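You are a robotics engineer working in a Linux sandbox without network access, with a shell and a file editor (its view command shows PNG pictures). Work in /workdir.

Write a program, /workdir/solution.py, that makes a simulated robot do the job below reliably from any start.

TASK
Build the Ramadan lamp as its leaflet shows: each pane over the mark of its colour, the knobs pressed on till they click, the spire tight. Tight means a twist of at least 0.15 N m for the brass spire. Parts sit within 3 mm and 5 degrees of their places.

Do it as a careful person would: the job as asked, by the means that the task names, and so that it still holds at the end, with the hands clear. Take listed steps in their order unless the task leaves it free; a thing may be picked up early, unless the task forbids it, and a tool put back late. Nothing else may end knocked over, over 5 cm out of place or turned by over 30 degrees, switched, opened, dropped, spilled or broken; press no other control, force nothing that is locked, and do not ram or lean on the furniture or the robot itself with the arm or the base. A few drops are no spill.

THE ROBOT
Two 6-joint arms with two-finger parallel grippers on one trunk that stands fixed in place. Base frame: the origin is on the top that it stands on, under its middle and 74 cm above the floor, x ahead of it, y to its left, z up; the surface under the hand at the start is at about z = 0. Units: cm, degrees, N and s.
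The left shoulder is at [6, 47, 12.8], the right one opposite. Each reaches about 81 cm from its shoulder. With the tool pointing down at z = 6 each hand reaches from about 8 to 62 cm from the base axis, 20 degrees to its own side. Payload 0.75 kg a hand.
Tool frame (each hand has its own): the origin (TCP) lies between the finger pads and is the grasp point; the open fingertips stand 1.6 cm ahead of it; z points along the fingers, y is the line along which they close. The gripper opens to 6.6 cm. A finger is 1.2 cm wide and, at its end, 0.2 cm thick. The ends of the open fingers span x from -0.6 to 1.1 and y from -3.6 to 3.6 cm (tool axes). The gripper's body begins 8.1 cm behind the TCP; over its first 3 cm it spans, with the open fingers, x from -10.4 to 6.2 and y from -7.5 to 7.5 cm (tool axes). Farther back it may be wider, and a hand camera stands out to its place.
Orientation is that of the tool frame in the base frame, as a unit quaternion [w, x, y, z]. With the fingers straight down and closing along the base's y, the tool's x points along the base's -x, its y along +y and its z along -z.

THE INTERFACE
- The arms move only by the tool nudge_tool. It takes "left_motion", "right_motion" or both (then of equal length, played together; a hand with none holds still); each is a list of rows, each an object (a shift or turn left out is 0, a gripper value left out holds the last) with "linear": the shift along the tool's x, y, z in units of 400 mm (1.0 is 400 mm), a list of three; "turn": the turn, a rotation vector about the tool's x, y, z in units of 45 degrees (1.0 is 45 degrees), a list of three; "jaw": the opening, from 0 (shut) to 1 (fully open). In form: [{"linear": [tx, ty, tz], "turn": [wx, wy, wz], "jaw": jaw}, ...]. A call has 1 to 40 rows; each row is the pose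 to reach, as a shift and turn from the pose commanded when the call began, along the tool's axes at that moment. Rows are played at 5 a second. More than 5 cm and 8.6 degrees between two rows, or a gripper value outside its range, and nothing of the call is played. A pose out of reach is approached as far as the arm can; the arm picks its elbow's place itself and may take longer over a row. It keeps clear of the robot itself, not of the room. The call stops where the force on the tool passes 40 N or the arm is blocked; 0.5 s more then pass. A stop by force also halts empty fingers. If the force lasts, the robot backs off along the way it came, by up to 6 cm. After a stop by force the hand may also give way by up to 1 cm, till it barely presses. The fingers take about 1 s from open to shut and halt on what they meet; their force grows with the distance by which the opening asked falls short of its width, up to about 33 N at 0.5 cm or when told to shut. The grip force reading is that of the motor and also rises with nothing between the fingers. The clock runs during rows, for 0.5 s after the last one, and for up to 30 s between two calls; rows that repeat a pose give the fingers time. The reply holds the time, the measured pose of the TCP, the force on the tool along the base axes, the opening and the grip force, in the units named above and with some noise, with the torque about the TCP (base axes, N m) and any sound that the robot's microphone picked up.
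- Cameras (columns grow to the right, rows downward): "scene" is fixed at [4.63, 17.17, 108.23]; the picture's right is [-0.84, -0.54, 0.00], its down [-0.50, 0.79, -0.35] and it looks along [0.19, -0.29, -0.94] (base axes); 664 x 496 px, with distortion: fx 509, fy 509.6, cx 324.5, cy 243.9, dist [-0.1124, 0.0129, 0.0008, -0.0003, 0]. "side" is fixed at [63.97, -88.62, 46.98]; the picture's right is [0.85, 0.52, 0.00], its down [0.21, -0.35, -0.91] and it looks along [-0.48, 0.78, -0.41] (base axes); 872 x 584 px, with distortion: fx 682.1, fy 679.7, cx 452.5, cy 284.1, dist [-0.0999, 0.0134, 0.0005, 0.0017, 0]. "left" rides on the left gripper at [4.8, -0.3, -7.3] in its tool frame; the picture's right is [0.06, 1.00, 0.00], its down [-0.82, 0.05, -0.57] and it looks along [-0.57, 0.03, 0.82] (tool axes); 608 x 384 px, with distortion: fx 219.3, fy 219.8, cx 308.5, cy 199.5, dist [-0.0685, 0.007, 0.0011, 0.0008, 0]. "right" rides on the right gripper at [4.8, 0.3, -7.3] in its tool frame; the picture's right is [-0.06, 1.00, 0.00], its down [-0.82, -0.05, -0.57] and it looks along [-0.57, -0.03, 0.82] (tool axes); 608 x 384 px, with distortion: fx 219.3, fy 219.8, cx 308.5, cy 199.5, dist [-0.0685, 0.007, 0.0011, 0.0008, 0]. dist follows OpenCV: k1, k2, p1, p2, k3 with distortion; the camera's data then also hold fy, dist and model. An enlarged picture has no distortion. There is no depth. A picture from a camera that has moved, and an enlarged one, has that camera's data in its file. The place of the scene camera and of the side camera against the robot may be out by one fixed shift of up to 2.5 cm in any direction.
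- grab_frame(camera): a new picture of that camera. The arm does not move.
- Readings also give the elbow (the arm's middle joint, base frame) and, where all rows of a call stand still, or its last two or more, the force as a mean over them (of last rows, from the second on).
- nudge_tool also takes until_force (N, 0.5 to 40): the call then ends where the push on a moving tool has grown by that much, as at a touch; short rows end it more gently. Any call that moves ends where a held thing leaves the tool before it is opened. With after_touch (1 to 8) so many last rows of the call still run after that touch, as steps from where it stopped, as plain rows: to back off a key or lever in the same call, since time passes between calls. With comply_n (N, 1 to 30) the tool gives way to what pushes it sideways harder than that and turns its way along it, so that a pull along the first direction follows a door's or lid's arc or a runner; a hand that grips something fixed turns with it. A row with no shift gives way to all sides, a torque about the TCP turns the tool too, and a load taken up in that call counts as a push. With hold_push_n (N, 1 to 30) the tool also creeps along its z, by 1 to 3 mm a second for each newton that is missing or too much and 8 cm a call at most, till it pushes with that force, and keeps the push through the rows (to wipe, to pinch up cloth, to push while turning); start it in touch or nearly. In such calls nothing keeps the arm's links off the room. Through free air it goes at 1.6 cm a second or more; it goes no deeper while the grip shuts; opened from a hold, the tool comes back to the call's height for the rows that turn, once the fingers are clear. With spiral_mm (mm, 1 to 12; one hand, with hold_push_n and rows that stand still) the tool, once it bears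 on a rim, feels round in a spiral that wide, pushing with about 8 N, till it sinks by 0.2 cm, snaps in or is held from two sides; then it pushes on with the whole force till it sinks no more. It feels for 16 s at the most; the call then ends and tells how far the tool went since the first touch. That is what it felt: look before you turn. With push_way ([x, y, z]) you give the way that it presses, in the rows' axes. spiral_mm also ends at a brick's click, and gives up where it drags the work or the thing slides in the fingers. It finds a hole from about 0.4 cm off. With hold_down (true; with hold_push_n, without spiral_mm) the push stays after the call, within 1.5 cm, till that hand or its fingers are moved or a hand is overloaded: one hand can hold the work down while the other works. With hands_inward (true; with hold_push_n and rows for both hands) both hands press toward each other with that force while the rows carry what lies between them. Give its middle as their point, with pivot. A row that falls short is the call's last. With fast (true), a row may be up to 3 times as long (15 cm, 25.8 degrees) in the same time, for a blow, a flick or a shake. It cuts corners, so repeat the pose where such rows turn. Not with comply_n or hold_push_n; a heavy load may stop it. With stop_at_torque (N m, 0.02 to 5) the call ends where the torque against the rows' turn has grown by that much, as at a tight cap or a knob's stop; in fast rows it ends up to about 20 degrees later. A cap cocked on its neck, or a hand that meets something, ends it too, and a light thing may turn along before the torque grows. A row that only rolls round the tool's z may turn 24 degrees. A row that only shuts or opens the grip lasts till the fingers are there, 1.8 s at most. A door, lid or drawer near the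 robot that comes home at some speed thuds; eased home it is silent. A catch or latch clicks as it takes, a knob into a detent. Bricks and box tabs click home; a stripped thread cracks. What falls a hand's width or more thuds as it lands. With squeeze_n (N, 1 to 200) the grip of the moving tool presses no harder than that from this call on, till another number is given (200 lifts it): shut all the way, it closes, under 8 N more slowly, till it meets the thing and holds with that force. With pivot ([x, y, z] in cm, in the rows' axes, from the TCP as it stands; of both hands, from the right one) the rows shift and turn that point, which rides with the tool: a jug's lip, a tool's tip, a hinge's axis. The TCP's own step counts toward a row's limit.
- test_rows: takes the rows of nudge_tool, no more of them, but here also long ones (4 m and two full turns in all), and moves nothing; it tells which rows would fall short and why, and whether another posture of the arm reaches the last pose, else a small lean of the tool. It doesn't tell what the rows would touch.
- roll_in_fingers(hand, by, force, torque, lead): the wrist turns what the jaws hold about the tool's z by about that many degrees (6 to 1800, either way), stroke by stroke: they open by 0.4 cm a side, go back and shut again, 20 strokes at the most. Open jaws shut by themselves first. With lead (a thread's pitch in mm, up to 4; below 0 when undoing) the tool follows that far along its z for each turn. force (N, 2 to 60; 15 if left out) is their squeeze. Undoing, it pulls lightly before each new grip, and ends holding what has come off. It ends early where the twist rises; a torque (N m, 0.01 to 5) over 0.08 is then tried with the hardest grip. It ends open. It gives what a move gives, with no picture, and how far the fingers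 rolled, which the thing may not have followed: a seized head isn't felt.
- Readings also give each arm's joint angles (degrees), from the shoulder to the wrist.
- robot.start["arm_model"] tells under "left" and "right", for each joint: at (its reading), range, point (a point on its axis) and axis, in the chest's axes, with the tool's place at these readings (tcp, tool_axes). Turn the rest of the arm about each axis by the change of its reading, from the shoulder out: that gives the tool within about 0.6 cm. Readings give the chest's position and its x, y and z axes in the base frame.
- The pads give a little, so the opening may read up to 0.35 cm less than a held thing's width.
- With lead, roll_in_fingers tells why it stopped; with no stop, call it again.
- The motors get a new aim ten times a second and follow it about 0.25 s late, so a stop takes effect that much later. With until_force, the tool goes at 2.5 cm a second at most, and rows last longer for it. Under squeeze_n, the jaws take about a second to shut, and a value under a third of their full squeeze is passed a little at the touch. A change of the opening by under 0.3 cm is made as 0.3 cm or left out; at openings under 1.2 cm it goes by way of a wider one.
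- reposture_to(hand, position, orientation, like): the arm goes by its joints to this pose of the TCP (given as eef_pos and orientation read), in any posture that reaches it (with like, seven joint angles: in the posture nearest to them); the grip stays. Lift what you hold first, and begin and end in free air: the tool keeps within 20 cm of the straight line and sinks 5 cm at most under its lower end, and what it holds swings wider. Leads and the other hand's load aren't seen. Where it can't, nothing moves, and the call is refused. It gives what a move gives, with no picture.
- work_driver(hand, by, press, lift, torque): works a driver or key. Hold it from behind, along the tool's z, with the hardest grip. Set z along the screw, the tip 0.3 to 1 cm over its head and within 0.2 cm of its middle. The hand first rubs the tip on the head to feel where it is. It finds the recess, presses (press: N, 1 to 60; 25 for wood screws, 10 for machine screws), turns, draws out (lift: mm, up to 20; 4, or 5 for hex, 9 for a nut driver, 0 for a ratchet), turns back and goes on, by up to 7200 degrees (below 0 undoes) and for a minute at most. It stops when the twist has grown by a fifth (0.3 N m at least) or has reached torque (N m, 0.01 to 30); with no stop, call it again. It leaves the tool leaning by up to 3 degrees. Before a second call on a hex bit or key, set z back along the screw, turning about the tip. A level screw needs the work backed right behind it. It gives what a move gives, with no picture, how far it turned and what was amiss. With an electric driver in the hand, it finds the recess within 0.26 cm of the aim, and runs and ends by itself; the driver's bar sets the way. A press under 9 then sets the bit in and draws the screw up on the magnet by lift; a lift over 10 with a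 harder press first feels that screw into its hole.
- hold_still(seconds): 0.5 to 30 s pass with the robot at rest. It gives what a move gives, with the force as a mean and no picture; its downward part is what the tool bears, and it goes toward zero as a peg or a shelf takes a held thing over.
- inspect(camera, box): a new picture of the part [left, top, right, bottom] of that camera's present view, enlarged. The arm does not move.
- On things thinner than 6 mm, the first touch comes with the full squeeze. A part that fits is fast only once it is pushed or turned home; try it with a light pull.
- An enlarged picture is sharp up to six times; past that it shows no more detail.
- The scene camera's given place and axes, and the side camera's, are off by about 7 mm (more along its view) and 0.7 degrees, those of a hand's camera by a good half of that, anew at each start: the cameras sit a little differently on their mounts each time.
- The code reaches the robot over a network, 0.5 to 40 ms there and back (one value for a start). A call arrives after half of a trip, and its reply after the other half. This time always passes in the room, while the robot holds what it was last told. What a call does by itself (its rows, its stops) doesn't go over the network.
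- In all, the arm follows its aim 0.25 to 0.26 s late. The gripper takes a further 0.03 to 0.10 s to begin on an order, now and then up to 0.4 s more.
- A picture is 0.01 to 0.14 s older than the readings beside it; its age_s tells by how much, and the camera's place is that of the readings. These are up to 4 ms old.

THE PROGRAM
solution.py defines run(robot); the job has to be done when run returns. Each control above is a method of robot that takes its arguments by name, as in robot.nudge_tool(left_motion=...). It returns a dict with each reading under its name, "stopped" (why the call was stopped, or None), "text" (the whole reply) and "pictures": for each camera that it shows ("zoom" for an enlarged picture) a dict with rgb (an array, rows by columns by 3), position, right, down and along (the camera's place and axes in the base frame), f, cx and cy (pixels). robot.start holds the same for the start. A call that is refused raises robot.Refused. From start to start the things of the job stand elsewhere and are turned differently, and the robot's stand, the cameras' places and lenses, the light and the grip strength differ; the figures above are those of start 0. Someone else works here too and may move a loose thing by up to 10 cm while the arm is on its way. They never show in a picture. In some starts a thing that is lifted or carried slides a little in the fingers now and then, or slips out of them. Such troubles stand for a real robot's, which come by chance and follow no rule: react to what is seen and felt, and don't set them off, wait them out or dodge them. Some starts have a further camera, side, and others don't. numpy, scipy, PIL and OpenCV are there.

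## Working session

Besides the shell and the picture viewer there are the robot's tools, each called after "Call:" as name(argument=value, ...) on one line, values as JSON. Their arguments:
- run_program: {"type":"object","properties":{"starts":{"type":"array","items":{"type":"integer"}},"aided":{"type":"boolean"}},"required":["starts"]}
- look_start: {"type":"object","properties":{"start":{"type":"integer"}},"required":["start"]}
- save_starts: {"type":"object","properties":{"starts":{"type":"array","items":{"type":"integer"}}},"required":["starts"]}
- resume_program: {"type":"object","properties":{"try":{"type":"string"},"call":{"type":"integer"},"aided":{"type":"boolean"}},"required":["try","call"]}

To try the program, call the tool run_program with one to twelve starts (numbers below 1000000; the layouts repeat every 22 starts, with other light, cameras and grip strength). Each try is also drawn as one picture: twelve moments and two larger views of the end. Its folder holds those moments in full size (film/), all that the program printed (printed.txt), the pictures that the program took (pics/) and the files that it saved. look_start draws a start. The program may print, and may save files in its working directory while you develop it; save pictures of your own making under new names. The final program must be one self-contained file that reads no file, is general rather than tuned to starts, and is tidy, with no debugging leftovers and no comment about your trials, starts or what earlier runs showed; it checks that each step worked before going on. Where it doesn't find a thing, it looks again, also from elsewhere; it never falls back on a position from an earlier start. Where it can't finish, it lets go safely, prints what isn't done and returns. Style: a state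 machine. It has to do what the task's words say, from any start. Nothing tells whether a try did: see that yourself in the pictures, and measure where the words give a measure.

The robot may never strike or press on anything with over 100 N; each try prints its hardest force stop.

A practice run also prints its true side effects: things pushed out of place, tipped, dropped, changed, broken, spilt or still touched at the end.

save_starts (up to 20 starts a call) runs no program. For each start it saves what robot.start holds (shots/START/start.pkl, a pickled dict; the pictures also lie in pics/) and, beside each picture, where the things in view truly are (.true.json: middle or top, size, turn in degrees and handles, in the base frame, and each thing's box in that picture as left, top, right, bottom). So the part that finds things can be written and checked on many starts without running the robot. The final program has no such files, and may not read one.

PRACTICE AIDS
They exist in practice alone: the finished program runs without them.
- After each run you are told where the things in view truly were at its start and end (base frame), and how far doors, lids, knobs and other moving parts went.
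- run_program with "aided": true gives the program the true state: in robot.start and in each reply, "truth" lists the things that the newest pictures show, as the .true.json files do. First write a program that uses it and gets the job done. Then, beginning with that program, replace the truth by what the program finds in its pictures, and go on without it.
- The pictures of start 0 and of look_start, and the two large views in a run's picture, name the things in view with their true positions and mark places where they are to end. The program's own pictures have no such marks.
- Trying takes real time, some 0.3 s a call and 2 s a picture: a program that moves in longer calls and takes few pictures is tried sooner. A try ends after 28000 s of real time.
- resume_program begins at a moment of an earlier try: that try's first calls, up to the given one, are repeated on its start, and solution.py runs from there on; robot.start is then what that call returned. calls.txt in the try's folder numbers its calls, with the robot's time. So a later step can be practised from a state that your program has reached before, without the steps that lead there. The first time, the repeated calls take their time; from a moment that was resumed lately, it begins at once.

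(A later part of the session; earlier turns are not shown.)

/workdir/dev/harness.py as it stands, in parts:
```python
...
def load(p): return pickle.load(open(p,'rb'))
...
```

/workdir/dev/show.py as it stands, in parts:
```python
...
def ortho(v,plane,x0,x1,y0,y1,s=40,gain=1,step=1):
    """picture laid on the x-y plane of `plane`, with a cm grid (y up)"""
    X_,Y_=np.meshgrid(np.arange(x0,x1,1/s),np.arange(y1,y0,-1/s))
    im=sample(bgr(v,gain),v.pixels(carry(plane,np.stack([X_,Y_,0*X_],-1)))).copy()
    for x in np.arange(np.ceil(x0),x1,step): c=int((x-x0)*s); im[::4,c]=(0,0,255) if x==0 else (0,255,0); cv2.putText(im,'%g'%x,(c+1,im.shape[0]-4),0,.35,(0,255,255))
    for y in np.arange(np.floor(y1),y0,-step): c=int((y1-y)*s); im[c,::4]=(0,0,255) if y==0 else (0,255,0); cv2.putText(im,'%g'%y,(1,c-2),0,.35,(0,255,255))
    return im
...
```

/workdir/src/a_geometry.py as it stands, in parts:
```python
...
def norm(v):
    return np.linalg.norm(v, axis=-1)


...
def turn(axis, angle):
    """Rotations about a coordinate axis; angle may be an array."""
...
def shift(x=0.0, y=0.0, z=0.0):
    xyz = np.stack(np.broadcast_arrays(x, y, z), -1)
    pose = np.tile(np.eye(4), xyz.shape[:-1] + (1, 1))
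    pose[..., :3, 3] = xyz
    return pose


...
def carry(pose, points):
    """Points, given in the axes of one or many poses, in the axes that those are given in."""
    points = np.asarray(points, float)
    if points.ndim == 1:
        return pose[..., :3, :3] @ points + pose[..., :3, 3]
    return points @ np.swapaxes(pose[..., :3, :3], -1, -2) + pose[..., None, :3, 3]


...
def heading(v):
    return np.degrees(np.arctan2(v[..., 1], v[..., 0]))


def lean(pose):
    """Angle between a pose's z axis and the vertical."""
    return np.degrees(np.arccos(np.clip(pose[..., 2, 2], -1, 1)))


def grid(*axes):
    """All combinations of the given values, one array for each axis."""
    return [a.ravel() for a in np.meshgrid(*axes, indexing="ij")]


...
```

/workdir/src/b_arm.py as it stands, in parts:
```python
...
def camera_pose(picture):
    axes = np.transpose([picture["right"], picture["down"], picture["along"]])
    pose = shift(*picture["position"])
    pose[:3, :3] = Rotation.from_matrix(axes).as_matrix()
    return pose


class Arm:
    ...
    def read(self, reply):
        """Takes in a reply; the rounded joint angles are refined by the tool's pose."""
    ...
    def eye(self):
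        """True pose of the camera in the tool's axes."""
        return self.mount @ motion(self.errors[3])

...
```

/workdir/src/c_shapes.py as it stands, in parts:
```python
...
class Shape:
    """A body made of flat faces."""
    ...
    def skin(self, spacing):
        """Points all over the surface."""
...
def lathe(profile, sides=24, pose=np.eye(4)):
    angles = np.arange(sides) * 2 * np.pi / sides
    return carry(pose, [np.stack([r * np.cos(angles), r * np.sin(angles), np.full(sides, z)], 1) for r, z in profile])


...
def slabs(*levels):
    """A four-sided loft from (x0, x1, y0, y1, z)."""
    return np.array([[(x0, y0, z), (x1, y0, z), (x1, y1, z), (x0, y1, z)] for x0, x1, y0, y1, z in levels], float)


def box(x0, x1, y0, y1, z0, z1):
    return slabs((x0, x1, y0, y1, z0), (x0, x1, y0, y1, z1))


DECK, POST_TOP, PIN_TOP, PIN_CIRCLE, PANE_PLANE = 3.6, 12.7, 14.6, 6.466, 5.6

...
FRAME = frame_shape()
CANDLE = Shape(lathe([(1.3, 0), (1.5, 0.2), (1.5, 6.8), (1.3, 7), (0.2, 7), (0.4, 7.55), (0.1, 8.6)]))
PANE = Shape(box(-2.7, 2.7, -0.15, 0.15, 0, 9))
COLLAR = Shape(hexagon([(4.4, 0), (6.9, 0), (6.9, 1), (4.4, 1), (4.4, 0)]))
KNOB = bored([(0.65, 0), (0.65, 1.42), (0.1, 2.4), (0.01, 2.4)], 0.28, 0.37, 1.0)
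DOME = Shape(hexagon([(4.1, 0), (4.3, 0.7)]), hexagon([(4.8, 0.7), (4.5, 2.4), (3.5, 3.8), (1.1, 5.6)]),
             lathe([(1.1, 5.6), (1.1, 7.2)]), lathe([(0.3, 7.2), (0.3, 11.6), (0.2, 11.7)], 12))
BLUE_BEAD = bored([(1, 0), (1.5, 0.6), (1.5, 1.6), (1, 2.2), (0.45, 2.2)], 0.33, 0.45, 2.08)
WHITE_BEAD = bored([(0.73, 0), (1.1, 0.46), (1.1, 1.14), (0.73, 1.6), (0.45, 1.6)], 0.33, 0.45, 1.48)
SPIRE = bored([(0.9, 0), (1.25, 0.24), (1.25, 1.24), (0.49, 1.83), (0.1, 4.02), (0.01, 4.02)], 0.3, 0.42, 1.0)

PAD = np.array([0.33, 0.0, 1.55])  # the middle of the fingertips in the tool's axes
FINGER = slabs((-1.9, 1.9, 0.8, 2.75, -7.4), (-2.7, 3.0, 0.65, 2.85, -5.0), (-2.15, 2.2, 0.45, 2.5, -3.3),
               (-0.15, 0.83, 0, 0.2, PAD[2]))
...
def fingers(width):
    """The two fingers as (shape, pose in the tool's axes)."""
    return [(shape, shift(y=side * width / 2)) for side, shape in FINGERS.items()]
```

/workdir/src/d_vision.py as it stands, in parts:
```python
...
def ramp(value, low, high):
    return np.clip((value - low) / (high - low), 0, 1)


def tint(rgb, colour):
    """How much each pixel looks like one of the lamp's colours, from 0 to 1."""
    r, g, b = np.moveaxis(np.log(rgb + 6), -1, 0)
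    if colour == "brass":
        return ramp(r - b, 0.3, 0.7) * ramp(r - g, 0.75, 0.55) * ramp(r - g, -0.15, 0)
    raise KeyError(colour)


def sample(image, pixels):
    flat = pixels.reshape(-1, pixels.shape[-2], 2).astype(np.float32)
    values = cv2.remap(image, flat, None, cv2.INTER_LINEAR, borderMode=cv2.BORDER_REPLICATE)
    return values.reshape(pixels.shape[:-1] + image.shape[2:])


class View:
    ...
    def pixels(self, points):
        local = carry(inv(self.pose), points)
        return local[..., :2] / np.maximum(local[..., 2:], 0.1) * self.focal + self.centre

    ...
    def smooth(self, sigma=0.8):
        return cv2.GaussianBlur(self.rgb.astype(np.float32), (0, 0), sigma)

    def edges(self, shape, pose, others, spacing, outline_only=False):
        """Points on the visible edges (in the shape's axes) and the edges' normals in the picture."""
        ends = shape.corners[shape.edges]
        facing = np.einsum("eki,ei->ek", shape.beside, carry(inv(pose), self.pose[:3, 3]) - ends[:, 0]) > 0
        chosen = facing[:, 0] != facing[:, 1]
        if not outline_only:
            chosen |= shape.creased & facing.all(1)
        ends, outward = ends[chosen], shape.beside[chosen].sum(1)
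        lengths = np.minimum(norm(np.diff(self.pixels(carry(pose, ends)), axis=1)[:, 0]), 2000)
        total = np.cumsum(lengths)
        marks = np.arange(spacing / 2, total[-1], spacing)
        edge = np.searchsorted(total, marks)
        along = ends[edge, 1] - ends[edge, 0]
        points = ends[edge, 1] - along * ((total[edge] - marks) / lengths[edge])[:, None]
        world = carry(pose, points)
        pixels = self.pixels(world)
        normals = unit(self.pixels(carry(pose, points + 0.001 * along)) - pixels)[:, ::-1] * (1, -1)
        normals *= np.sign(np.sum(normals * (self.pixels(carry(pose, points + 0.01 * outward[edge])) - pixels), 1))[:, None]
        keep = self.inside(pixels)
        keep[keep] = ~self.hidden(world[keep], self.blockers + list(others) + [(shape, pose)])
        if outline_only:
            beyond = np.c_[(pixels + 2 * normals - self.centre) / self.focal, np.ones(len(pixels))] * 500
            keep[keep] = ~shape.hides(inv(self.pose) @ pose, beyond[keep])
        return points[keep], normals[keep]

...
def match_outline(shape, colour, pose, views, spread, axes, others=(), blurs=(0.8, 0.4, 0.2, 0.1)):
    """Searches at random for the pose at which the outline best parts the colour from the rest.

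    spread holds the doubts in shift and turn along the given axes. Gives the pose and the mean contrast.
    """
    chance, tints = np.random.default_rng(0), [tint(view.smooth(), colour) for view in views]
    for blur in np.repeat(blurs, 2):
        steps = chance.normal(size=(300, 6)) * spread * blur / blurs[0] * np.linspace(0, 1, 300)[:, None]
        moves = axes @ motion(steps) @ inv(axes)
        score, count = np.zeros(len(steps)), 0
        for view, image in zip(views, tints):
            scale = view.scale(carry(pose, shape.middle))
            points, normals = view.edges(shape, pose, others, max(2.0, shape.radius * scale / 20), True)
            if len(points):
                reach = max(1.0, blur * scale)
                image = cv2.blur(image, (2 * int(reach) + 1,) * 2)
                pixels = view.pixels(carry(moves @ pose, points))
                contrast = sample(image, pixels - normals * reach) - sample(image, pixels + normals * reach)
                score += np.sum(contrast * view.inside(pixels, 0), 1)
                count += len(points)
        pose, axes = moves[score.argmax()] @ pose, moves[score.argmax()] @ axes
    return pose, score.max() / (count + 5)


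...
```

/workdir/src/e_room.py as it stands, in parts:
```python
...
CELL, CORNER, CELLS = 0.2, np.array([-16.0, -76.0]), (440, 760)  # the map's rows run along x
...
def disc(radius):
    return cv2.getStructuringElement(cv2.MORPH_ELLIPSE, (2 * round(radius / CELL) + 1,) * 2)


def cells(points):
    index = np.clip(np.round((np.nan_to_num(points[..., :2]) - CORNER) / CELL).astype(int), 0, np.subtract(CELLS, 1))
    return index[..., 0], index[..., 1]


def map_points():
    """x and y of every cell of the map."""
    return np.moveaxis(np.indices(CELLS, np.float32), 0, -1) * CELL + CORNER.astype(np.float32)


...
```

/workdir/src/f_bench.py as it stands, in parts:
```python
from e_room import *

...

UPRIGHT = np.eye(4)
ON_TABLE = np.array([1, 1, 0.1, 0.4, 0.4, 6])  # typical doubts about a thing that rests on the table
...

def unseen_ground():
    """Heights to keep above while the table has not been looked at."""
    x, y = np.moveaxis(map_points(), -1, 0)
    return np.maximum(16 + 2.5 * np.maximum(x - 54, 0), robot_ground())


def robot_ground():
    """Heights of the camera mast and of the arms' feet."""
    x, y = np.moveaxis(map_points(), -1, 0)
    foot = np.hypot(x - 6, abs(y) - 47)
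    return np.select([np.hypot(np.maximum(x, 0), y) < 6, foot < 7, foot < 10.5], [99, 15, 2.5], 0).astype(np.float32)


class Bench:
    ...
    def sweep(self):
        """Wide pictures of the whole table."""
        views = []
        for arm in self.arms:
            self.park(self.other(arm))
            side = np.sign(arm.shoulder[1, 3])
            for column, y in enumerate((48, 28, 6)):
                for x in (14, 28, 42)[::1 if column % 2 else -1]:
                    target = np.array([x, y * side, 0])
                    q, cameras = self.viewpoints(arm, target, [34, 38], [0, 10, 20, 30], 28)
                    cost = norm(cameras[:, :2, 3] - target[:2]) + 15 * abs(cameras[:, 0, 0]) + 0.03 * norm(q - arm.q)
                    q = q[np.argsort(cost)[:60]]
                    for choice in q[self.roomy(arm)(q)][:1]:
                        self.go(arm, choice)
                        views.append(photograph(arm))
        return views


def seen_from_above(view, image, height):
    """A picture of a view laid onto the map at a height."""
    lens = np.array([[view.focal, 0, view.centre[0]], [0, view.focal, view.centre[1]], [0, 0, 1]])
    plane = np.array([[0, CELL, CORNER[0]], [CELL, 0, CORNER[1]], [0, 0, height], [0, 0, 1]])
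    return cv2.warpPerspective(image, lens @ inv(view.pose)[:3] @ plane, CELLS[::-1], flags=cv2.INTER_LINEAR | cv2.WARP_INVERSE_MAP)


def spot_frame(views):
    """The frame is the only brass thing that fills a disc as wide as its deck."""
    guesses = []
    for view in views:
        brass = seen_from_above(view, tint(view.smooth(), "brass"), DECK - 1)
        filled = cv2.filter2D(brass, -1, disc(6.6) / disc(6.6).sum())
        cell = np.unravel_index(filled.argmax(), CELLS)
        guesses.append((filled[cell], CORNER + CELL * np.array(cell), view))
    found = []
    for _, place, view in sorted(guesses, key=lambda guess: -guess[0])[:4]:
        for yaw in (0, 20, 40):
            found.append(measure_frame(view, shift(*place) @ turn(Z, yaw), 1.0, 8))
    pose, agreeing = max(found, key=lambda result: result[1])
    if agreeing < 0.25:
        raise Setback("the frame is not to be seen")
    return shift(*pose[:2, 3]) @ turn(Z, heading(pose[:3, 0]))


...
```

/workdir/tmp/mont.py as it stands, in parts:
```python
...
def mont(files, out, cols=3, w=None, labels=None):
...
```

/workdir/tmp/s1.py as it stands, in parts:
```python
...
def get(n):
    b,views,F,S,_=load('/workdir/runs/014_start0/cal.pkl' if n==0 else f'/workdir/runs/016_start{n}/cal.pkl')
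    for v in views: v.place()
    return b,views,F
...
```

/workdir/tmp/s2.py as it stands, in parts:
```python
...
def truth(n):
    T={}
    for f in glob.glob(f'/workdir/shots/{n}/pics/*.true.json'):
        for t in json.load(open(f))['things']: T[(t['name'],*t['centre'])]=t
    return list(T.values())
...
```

View /workdir/tmp/a.png

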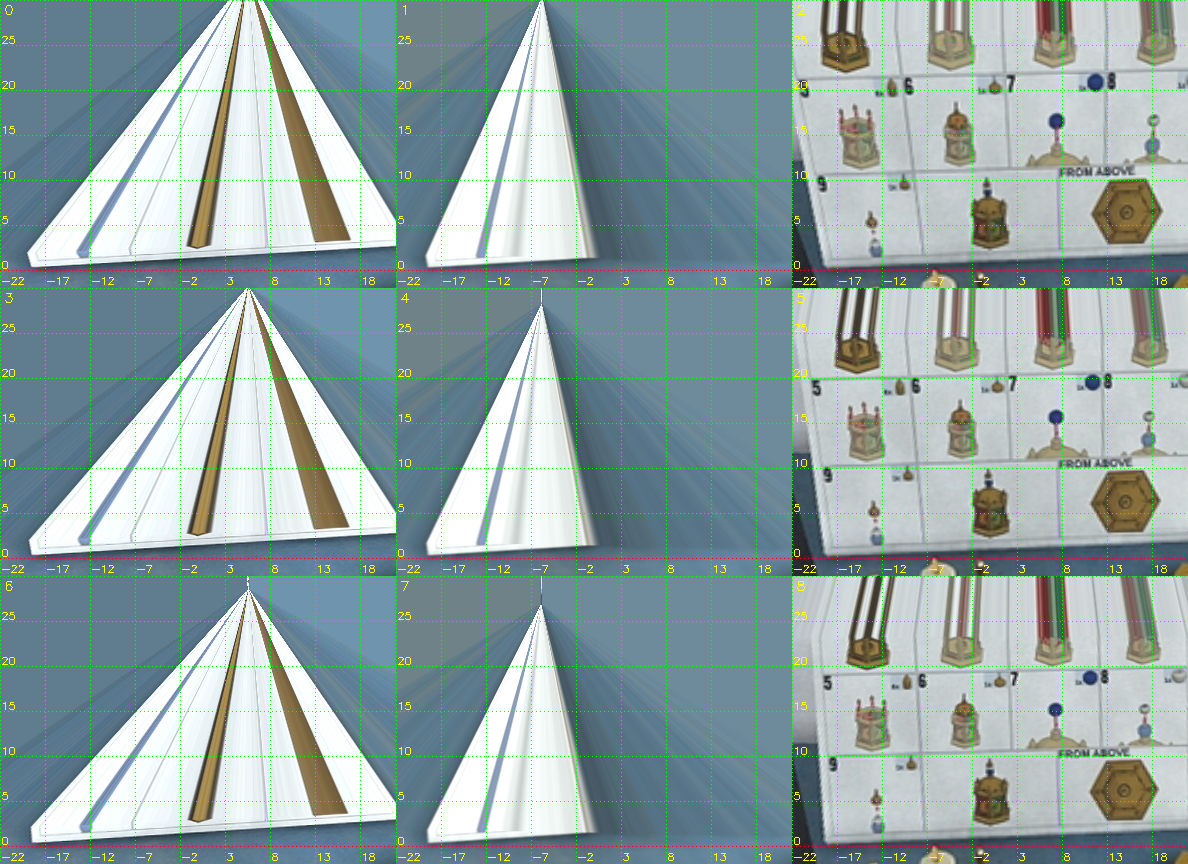

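```bash
cd /workdir; python - <<'E'
import re
p='src/c_shapes.py'; s=open(p).read()
s=s.replace('''
PAD = np.array''','''BOARD = Shape(box(-13, 13, -2.5, 2.5, 0, WOOD_TOP),
              *[lathe([(0.2, WOOD_TOP), (0.2, 2)], 8, shift(x)) for x in np.arange(-10.5, 11, 4.2)])
RACK = Shape(box(-3.6, 3.6, -12.1, 12.1, 0, WOOD_TOP),
             *[box(-3.4, 3.4, y - 0.25, y + 0.25, WOOD_TOP, 2.7) for y in np.add(*grid(np.arange(-10.5, 11, 4.2), (-0.8, 0.8)))])

PAD = np.array''')
s=s.replace("PANE_PLANE = 3.6, 12.7, 14.6, 6.466, 5.6","PANE_PLANE, WOOD_TOP = 3.6, 12.7, 14.6, 6.466, 5.6, 1.2")
open(p,'w').write(s)
p='src/d_vision.py'; s=open(p).read()
a=s.index('def tint('); b=s.index('def sample(')
s=s[:a]+'''TABLE_HUE = np.array([-0.23, 0.11], np.float32)  # logarithms of red and of blue over green

'''+'\n'+s[b:]
s=s.replace('''    def edges(self, shape''','''    def tint(self, colour):
        """How much each pixel has a colour, from 0 to 1; the table serves as the standard."""
        logs = np.log(self.smooth() + 6)
        hue, light = logs[..., ::2] - logs[..., 1:2], logs[..., 1]
        table = norm(hue[::6, ::6] - TABLE_HUE) < 0.13
        table.flat[0] |= not table.any()
        warm, cold = np.moveaxis(hue - (np.median(hue[::6, ::6][table], 0) if table.mean() > 0.05 else TABLE_HUE), -1, 0)
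        light = light - np.median(light[::6, ::6][table])
        if colour == "brass":
            return ramp(warm - cold, 0.64, 1.04) * ramp(warm, 0.98, 0.78) * ramp(warm, 0.08, 0.23) * ramp(cold, -0.4, -0.6)
        if colour == "red":
            return ramp(warm, 0.5, 0.75) * ramp(warm + cold, -0.1, 0.15)
        if colour == "green":
            return ramp(warm, 0.15, 0) * ramp(warm + cold, -0.2, -0.45)
        if colour == "blue":
            return ramp(cold, 0.12, 0.35)
        if colour == "table":
            return ramp(np.hypot(warm, cold), 0.24, 0.14) * ramp(light, -1.0, -0.7)
        pale = ramp(warm, 0.08, 0.18) * ramp(warm, 0.6, 0.5) * ramp(cold, -0.75, -0.55)
        if colour == "white":
            return pale * ramp(light, -0.3, 0.35)
        wood = pale * ramp(cold, -0.12, -0.22) * ramp(light, 0.75, 0.55)
        return wood if colour == "wood" else np.maximum(wood, np.maximum(self.tint("red"), self.tint("green")))

    def uncovered(self, bodies):
        """A mask of the pixels that show neither these bodies nor the fingers."""
        mask = np.ones(self.size[::-1], np.uint8)
        for shape, pose in self.blockers + list(bodies):
            points = carry(pose, shape.corners)
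            ahead = carry(inv(self.pose), points)[shape.triangles, 2].max(1) > 0.5
            for triangle in np.round(self.pixels(points)).astype(np.int32)[shape.triangles[ahead]]:
                cv2.fillConvexPoly(mask, triangle, 0)
        return cv2.erode(mask, np.ones((5, 5), np.uint8))

    def edges(self, shape''')
s=s.replace('[tint(view.smooth(), colour) for view in views]','[view.tint(colour) for view in views]')
open(p,'w').write(s)
p='src/f_bench.py'; s=open(p).read()
s=s.replace('tint(view.smooth(), "brass")','view.tint("brass")')
open(p,'w').write(s)
E
cd tmp; python - <<'E'
from s2 import *
o=[]
for n,c in ((0,(36,10)),(10,(36,28)),(3,(25,-25)),(7,(14,10))):
    b,views,F=get(n); v=min(views,key=lambda v:norm(v.pose[:2,3]-c))
    t=time.time(); m=v.uncovered([(FRAME,F)]); T={c:v.tint(c) for c in('brass','red','green','blue','table','white','wood')}; print(time.time()-t)
    o+=[bgr(v),(np.dstack([T['blue'],T['green'],T['red']])*255+T['brass'][...,None]*(0,160,200)).clip(0,255).astype(np.uint8),(np.dstack([T['table']*.5,T['white'],T['wood']])*m[...,None]*255).astype(np.uint8)]
mont(o,'a.png',3,520)
E
```

```text
0.03001236915588379
0.028887033462524414
0.026872634887695312
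0.02725362777709961
```

View /workdir/tmp/a.png

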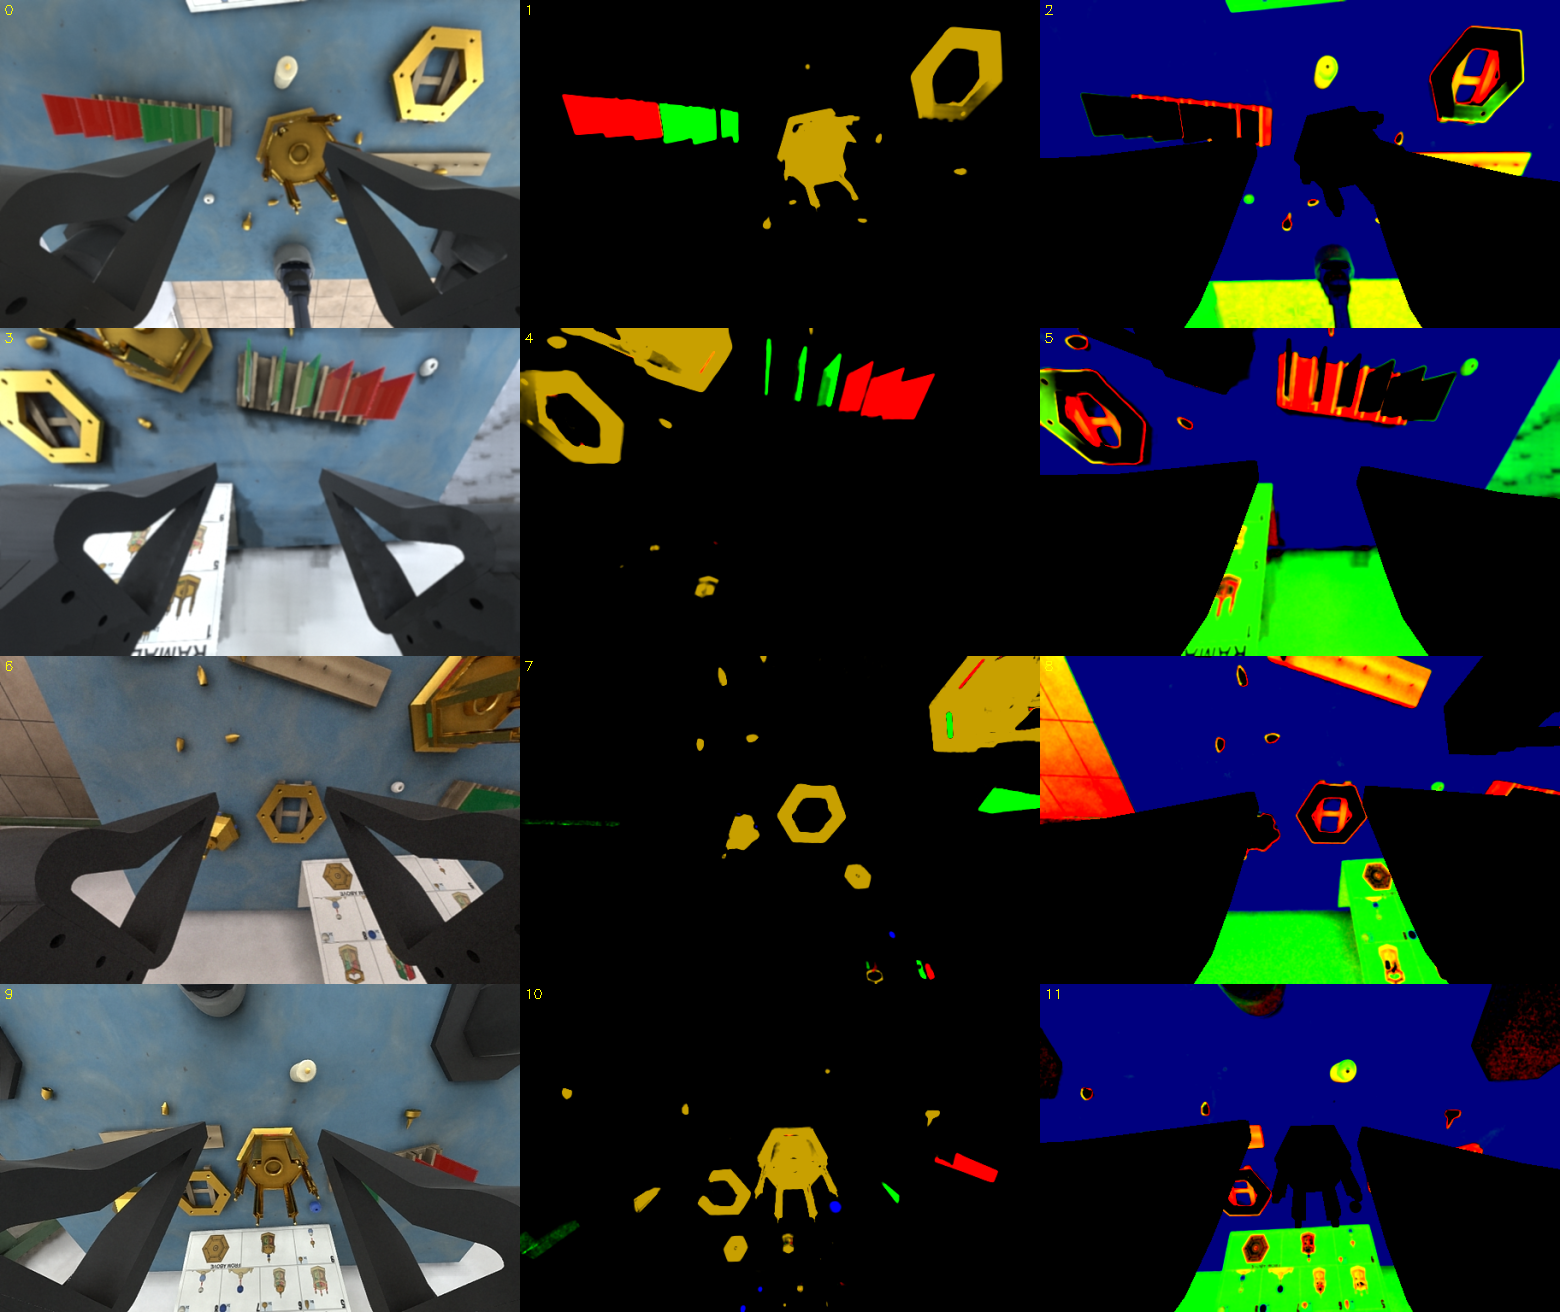

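```bash
cd /workdir; python - <<'E'
p='src/c_shapes.py'; s=open(p).read()
s=s.replace('''
PAD = np.array''','''LEAFLET = Shape(slabs((0, 17, -21.3, 21.3, 0), (0, 17, -21.3, 21.3, 0.6), (15, 17, -21.3, 21.3, 38)))

PAD = np.array''')
open(p,'w').write(s)
p='src/f_bench.py'; s=open(p).read()
a=s.index('UPRIGHT = '); b=s.index('def unseen_ground')
s=s[:a]+'\n'+s[b:]
s=s.replace('from e_room import *','from e2_things import *').replace('16 + 2.5 * np.maximum(x - 54, 0)','16 + 2.2 * np.maximum(x - 50, 0)')
s=s.replace('for x in (14, 28, 42)[','for x in (9, 24, 39, 53)[')
open(p,'w').write(s)
E
cat > src/e2_things.py <<'E'
from e_room import *

# ------------------------------------------------------------------------------------------ things


class Rest:
    """One way in which a shape lies on a flat top."""

    def __init__(self, shape, level, tipped=np.eye(4), yaws=(0, 0)):
        """level is the height at which it is looked for, yaws the range of turns that look different."""
        corners = carry(tipped, shape.corners)
        self.pose = shift(*-carry(tipped, shape.middle)[:2], -corners[:, 2].min()) @ tipped
        self.shape, self.level = shape, level
        step = min(20, np.degrees(0.5 / shape.radius))
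        self.yaws = np.linspace(*yaws, int(np.ptp(yaws) / step) + 1, endpoint=False)

    def stencil(self, yaw):
        """Weights for the map's cells: positive within the shape, negative round it."""
        points = carry(turn(Z, yaw) @ self.pose, self.shape.skin(0.14))
        half = int(norm(points[:, :2]).max() / CELL) + 7
        inside = np.zeros((2 * half + 1,) * 2, np.float32)
        inside[tuple(np.round(points[points[:, 2] > self.level - 0.1, :2].T / CELL).astype(int) + half)] = 1
        ring = cv2.dilate(inside, disc(1.0)) - cv2.dilate(inside, disc(0.2))
        return inside / inside.sum() - ring / ring.sum()


@dataclass(eq=False)
class Kind:
    name: str
    shape: Shape
    colour: str
    rests: list
    count: int = 1


@dataclass(eq=False)
class Thing:
    kind: Kind
    pose: np.ndarray

    @property
    def middle(self):
        return carry(self.pose, self.kind.shape.middle)

    @property
    def body(self):
        return self.kind.shape, self.pose


def kind_of(name, shape, colour, *rests, **more):
    return Kind(name, shape, colour, [Rest(shape, *rest) for rest in rests], **more)


UPRIGHT, LYING = np.eye(4), turn(Y, 90)
PANE_RESTS = (9 - 0.6, UPRIGHT, (0, 180)), (0.2, turn(X, 90), (0, 180))
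leaflet = kind_of("leaflet", LEAFLET, "white", (0, UPRIGHT, (-20, 20)))
frame = kind_of("frame", FRAME, "brass", (2.0, UPRIGHT, (0, 60)))
rack = kind_of("rack", RACK, "wood or glass", (1.1, UPRIGHT, (0, 180)))
board = kind_of("board", BOARD, "wood", (1.1, UPRIGHT, (0, 180)))
candle = kind_of("candle", CANDLE, "white", (6.3,), (1.5, LYING, (0, 360)))
red_pane = kind_of("red pane", PANE, "red", *PANE_RESTS, count=3)
green_pane = kind_of("green pane", PANE, "green", *PANE_RESTS, count=3)
collar = kind_of("collar", COLLAR, "brass", (0.5, UPRIGHT, (0, 60)))
knob = kind_of("knob", KNOB, "brass", (1.1,), (0.65, LYING, (0, 360)), count=6)
dome = kind_of("dome", DOME, "brass", (2.0, UPRIGHT, (0, 60)), (4.5, turn(Y, 114.6) @ turn(Z, 30), (0, 360)))
blue_bead = kind_of("blue bead", BLUE_BEAD, "blue", (1.1,), (1.5, LYING, (0, 180)))
white_bead = kind_of("white bead", WHITE_BEAD, "white", (0.8,), (1.1, LYING, (0, 180)))
spire = kind_of("spire", SPIRE, "brass", (1.0,), (1.25, LYING, (0, 360)))
KINDS = leaflet, frame, collar, dome, red_pane, green_pane, rack, board, candle, spire, blue_bead, white_bead, knob
E
cat > src/g_survey.py <<'E'
from f_bench import *

# -------------------------------------------------------------------------------------- the survey


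class Survey:
    """Maps of where several views agree on a colour."""

    def __init__(self, views):
        self.views, self.masks = views, [view.uncovered([]) for view in views]
        self.tints, self.search = {}, robot_ground() == 0
        x, y = np.moveaxis(map_points(), -1, 0)
        self.weights = []
        for view in views:
            ahead = (x - view.pose[0, 3]) * view.pose[0, 2] + (y - view.pose[1, 3]) * view.pose[1, 2] - view.pose[2, 3] * view.pose[2, 2]
            near = np.exp(-((x - view.pose[0, 3]) ** 2 + (y - view.pose[1, 3]) ** 2) / (2 * 22 ** 2))
            self.weights.append((near * (ahead > 12)).astype(np.float32))

    def cover(self, *bodies):
        """Leaves out of the views what is already known."""
        self.masks = [mask & view.uncovered(bodies) for view, mask in zip(self.views, self.masks)]

    def agreement(self, colour, height):
        if colour not in self.tints:
            self.tints = {colour: [np.log(0.12 + 0.88 * view.tint(colour)).astype(np.float32) for view in self.views]}
        total = np.zeros(CELLS + (2,), np.float32)
        for view, tint, mask, weight in zip(self.views, self.tints[colour], self.masks, self.weights):
            total += seen_from_above(view, np.dstack([tint * mask, mask]), height) * weight[..., None]
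        return (np.exp((total[..., 0] + 0.06 * np.log(0.12)) / (total[..., 1] + 0.06)) - 0.12) / 0.88 * self.search

    def table(self):
        """A mask of the table's top."""
        _, labels, stats, _ = cv2.connectedComponentsWithStats((self.agreement("table", 0) > 0.3).astype(np.uint8))
        top = (labels == 1 + stats[1:, cv2.CC_STAT_AREA].argmax()).astype(np.uint8)
        outline = cv2.convexHull(cv2.findNonZero(cv2.morphologyEx(top, cv2.MORPH_OPEN, disc(2))))
        return cv2.fillConvexPoly(top * 0, outline, 1) > 0

    def candidates(self, kind, count, supports=(0, WOOD_TOP)):
        """The best places for a kind of thing, as (score, pose)."""
        best, poses, choice = np.zeros(CELLS, np.float32), [], np.zeros(CELLS, int)
        for rest, support in itertools.product(kind.rests, supports):
            shares = self.agreement(kind.colour, support + rest.level).astype(np.float32)
            for yaw in rest.yaws:
                score = cv2.filter2D(shares, -1, rest.stencil(yaw), borderType=cv2.BORDER_CONSTANT)
                choice[score > best] = len(poses)
                best = np.maximum(best, score)
                poses.append(shift(z=support) @ turn(Z, yaw) @ rest.pose)
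        found = []
        for _ in range(count):
            cell = np.unravel_index(best.argmax(), CELLS)
            found.append((best[cell], shift(*CORNER + CELL * np.array(cell)) @ poses[choice[cell]]))
            taken = np.zeros(CELLS, np.uint8)
            taken[cells(carry(found[-1][1], kind.shape.skin(0.14)))] = 1
            best[cv2.dilate(taken, disc(0.2 + 0.5 * min(kind.shape.radius, 4))) > 0] = 0
        return found
E
cat > tmp/s3.py <<'E'
from s2 import *
from g_survey import *
ims=[]
for n in map(int,sys.argv[1:]):
    b,views,F=get(n); T=truth(n); off=F[:3,3]-np.r_[[t for t in T if 'frame' in t['name']][0]['centre'][:2],0]
    t0=time.time(); S=Survey(views); tab=S.table(); S.search&=tab; print('==',n,cv2.boundingRect(tab.astype(np.uint8))[::-1])
    for k in KINDS:
        if k is frame: S.cover((FRAME,F)); continue
        t0=time.time(); c=S.candidates(k,k.count+1,(0,) if k in(leaflet,rack,board) else (0,1.2)); s=''
        for i,(sc,p) in enumerate(c):
            m=carry(p,k.shape.middle); d=[norm(m-off-t['centre']) for t in T if k.name in t['name']]
            s+=' | %.2f'%sc+(' (%.0f,%.0f,%.1f) l%.0f'%(*m,lean(p))+(' e%.1f'%min(d) if d else '') if i<k.count else '')
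        print('%-10s %.1fs'%(k.name,time.time()-t0),s); S.cover(*[(k.shape,p) for sc,p in c[:k.count]])
E
cd tmp; python s3.py 0 5
```

```text
== 0 (400, 651, 40, 55)
leaflet    3.7s  | 0.52 (63,-2,19.0) l0 | 0.18
collar     0.8s  | 0.89 (42,-24,1.7) l0 e0.1 | 0.89
dome       2.7s  | 0.80 (38,-50,5.8) l0 e0.3 | 0.11
red pane   1.8s  | 0.58 (37,36,5.7) l0 e0.2 | 0.57 (36,32,5.7) l0 e0.4 | 0.47 (36,28,5.7) l0 e0.1 | 0.08
green pane 1.7s  | 0.60 (35,15,5.7) l0 e0.2 | 0.52 (35,20,5.7) l0 e0.3 | 0.52 (36,24,5.7) l0 e0.0 | 0.14
rack       1.8s  | 0.60 (36,26,1.4) l0 | 0.58
board      1.4s  | 0.91 (26,-27,1.0) l0 | 0.31
candle     1.5s  | 0.78 (43,3,4.3) l0 e0.1 | 0.61
spire      0.9s  | 0.57 (13,11,1.3) l90 | 0.31
blue bead  0.6s  | 0.88 (23,36,1.5) l90 e0.4 | 0.01
white bead 0.6s  | 0.84 (19,20,1.1) l90 e0.4 | 0.59
knob       0.7s  | 0.67 (12,-36,1.2) l0 e0.7 | 0.64 (11,-20,1.2) l0 e0.7 | 0.60 (18,5,1.2) l0 e0.7 | 0.59 (12,-12,1.2) l0 e7.7 | 0.58 (32,-12,1.2) l0 e0.7 | 0.17 (11,-36,0.7) l90 e1.2 | 0.13
== 5 (402, 652, 38, 104)
leaflet    1.1s  | 0.41 (60,8,19.0) l0 | 0.16
collar     0.6s  | 0.90 (38,-9,1.7) l0 e0.1 | 0.90
dome       2.5s  | 0.78 (45,-32,5.8) l0 e0.3 | 0.09
red pane   1.7s  | 0.52 (44,47,4.5) l0 e1.2 | 0.45 (42,39,5.7) l0 e0.1 | 0.41 (43,43,4.5) l0 e1.2 | 0.09
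green pane 1.7s  | 0.70 (40,31,5.7) l0 e0.1 | 0.62 (41,35,5.7) l0 e0.0 | 0.60 (39,27,5.7) l0 e0.2 | 0.19
rack       1.1s  | 0.61 (12,-4,1.4) l0 | 0.60
board      1.1s  | 0.40 (41,37,1.0) l0 | 0.21
candle     1.4s  | 0.80 (26,25,4.3) l0 e0.1 | 0.62
spire      0.9s  | 0.59 (25,37,1.3) l90 | 0.32
blue bead  0.6s  | 0.83 (41,14,1.1) l0 e0.0 | 0.00
white bead 0.5s  | 0.81 (38,55,0.8) l0 e0.1 | 0.60
knob       0.7s  | 0.69 (40,19,1.2) l0 e0.6 | 0.66 (35,-31,1.2) l0 e10.1 | 0.62 (19,-36,1.2) l0 e14.9 | 0.58 (28,-24,1.2) l0 e0.7 | 0.58 (11,-23,1.2) l0 e0.7 | 0.15 (10,-24,0.7) l90 e1.1 | 0.13
```

```bash
cd /workdir/tmp; python - <<'E'
from s2 import *
o=[]
b,views,F=get(5)
A=sorted(views,key=lambda v:norm(v.pose[:2,3]-(14,0)))[:2]
o+=[ortho(A[0],shift(0,0,0)@turn(Z,-90),-12,12,-8,16,20,gain=1.5,step=2)]
for n in (5,0,3):
    b,views,F=get(n)
    for v in views:
        px=v.pixels(np.array([[0,0,0],[0,0,10.]])); 
        if abs(v.pose[1,3])>20 and v.pose[0,3]<22 and v.inside(px).all() and all(v.uncovered([])[int(p[1]),int(p[0])] for p in px): o.append(ortho(v,turn(X,90),-14,10,-2,22,20,gain=1.5,step=2)); print(n,v.pose[:3,3])
mont(o[:4],'a.png',4,480)
E
```

```text
(no output)
```

View /workdir/tmp/a.png

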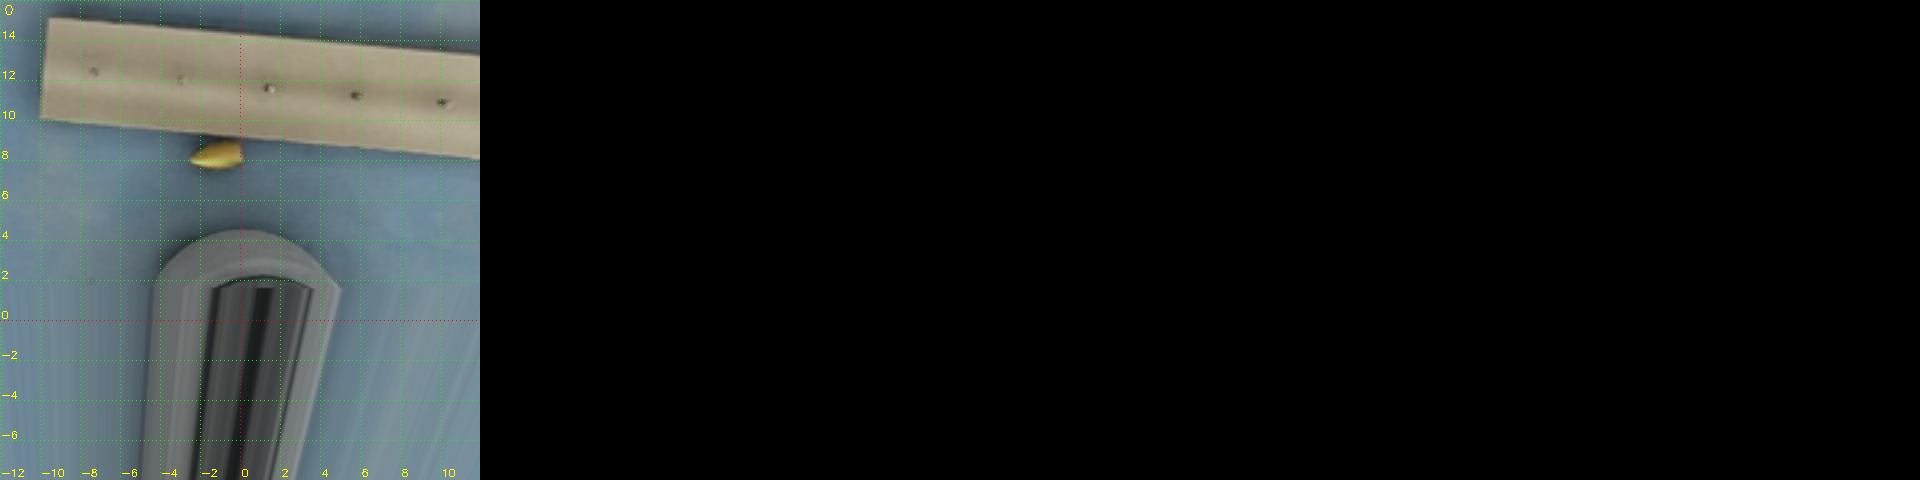

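```bash
cd /workdir/tmp; python - <<'E'
from s2 import *
s=load('/workdir/shots/0/start.pkl'); p=s['pictures']['side']
class V: pass
v=V(); v.rgb=p['rgb']; C=camera_pose(p); K=np.array([[p['f'],0,p['cx']],[0,p['fy'],p['cy']],[0,0,1]])
def pix(P):
    l=carry(inv(C),P); return cv2.projectPoints(l.reshape(-1,3),np.zeros(3),np.zeros(3),K,np.array(p['dist']))[0].reshape(P.shape[:-1]+(2,))
v.pixels=pix
def face(c): return shift(*c)@turn(Z,heading(C[:3,3]-c)+90)@turn(X,90)
mont([ortho(v,turn(X,90),-18,12,-3,40,14,gain=1.8,step=3),ortho(v,face(np.array([6,-47,0])),-15,15,-6,37,14,gain=2.2,step=3)],'a.png',2,420)
E
```

```text
(no output)
```

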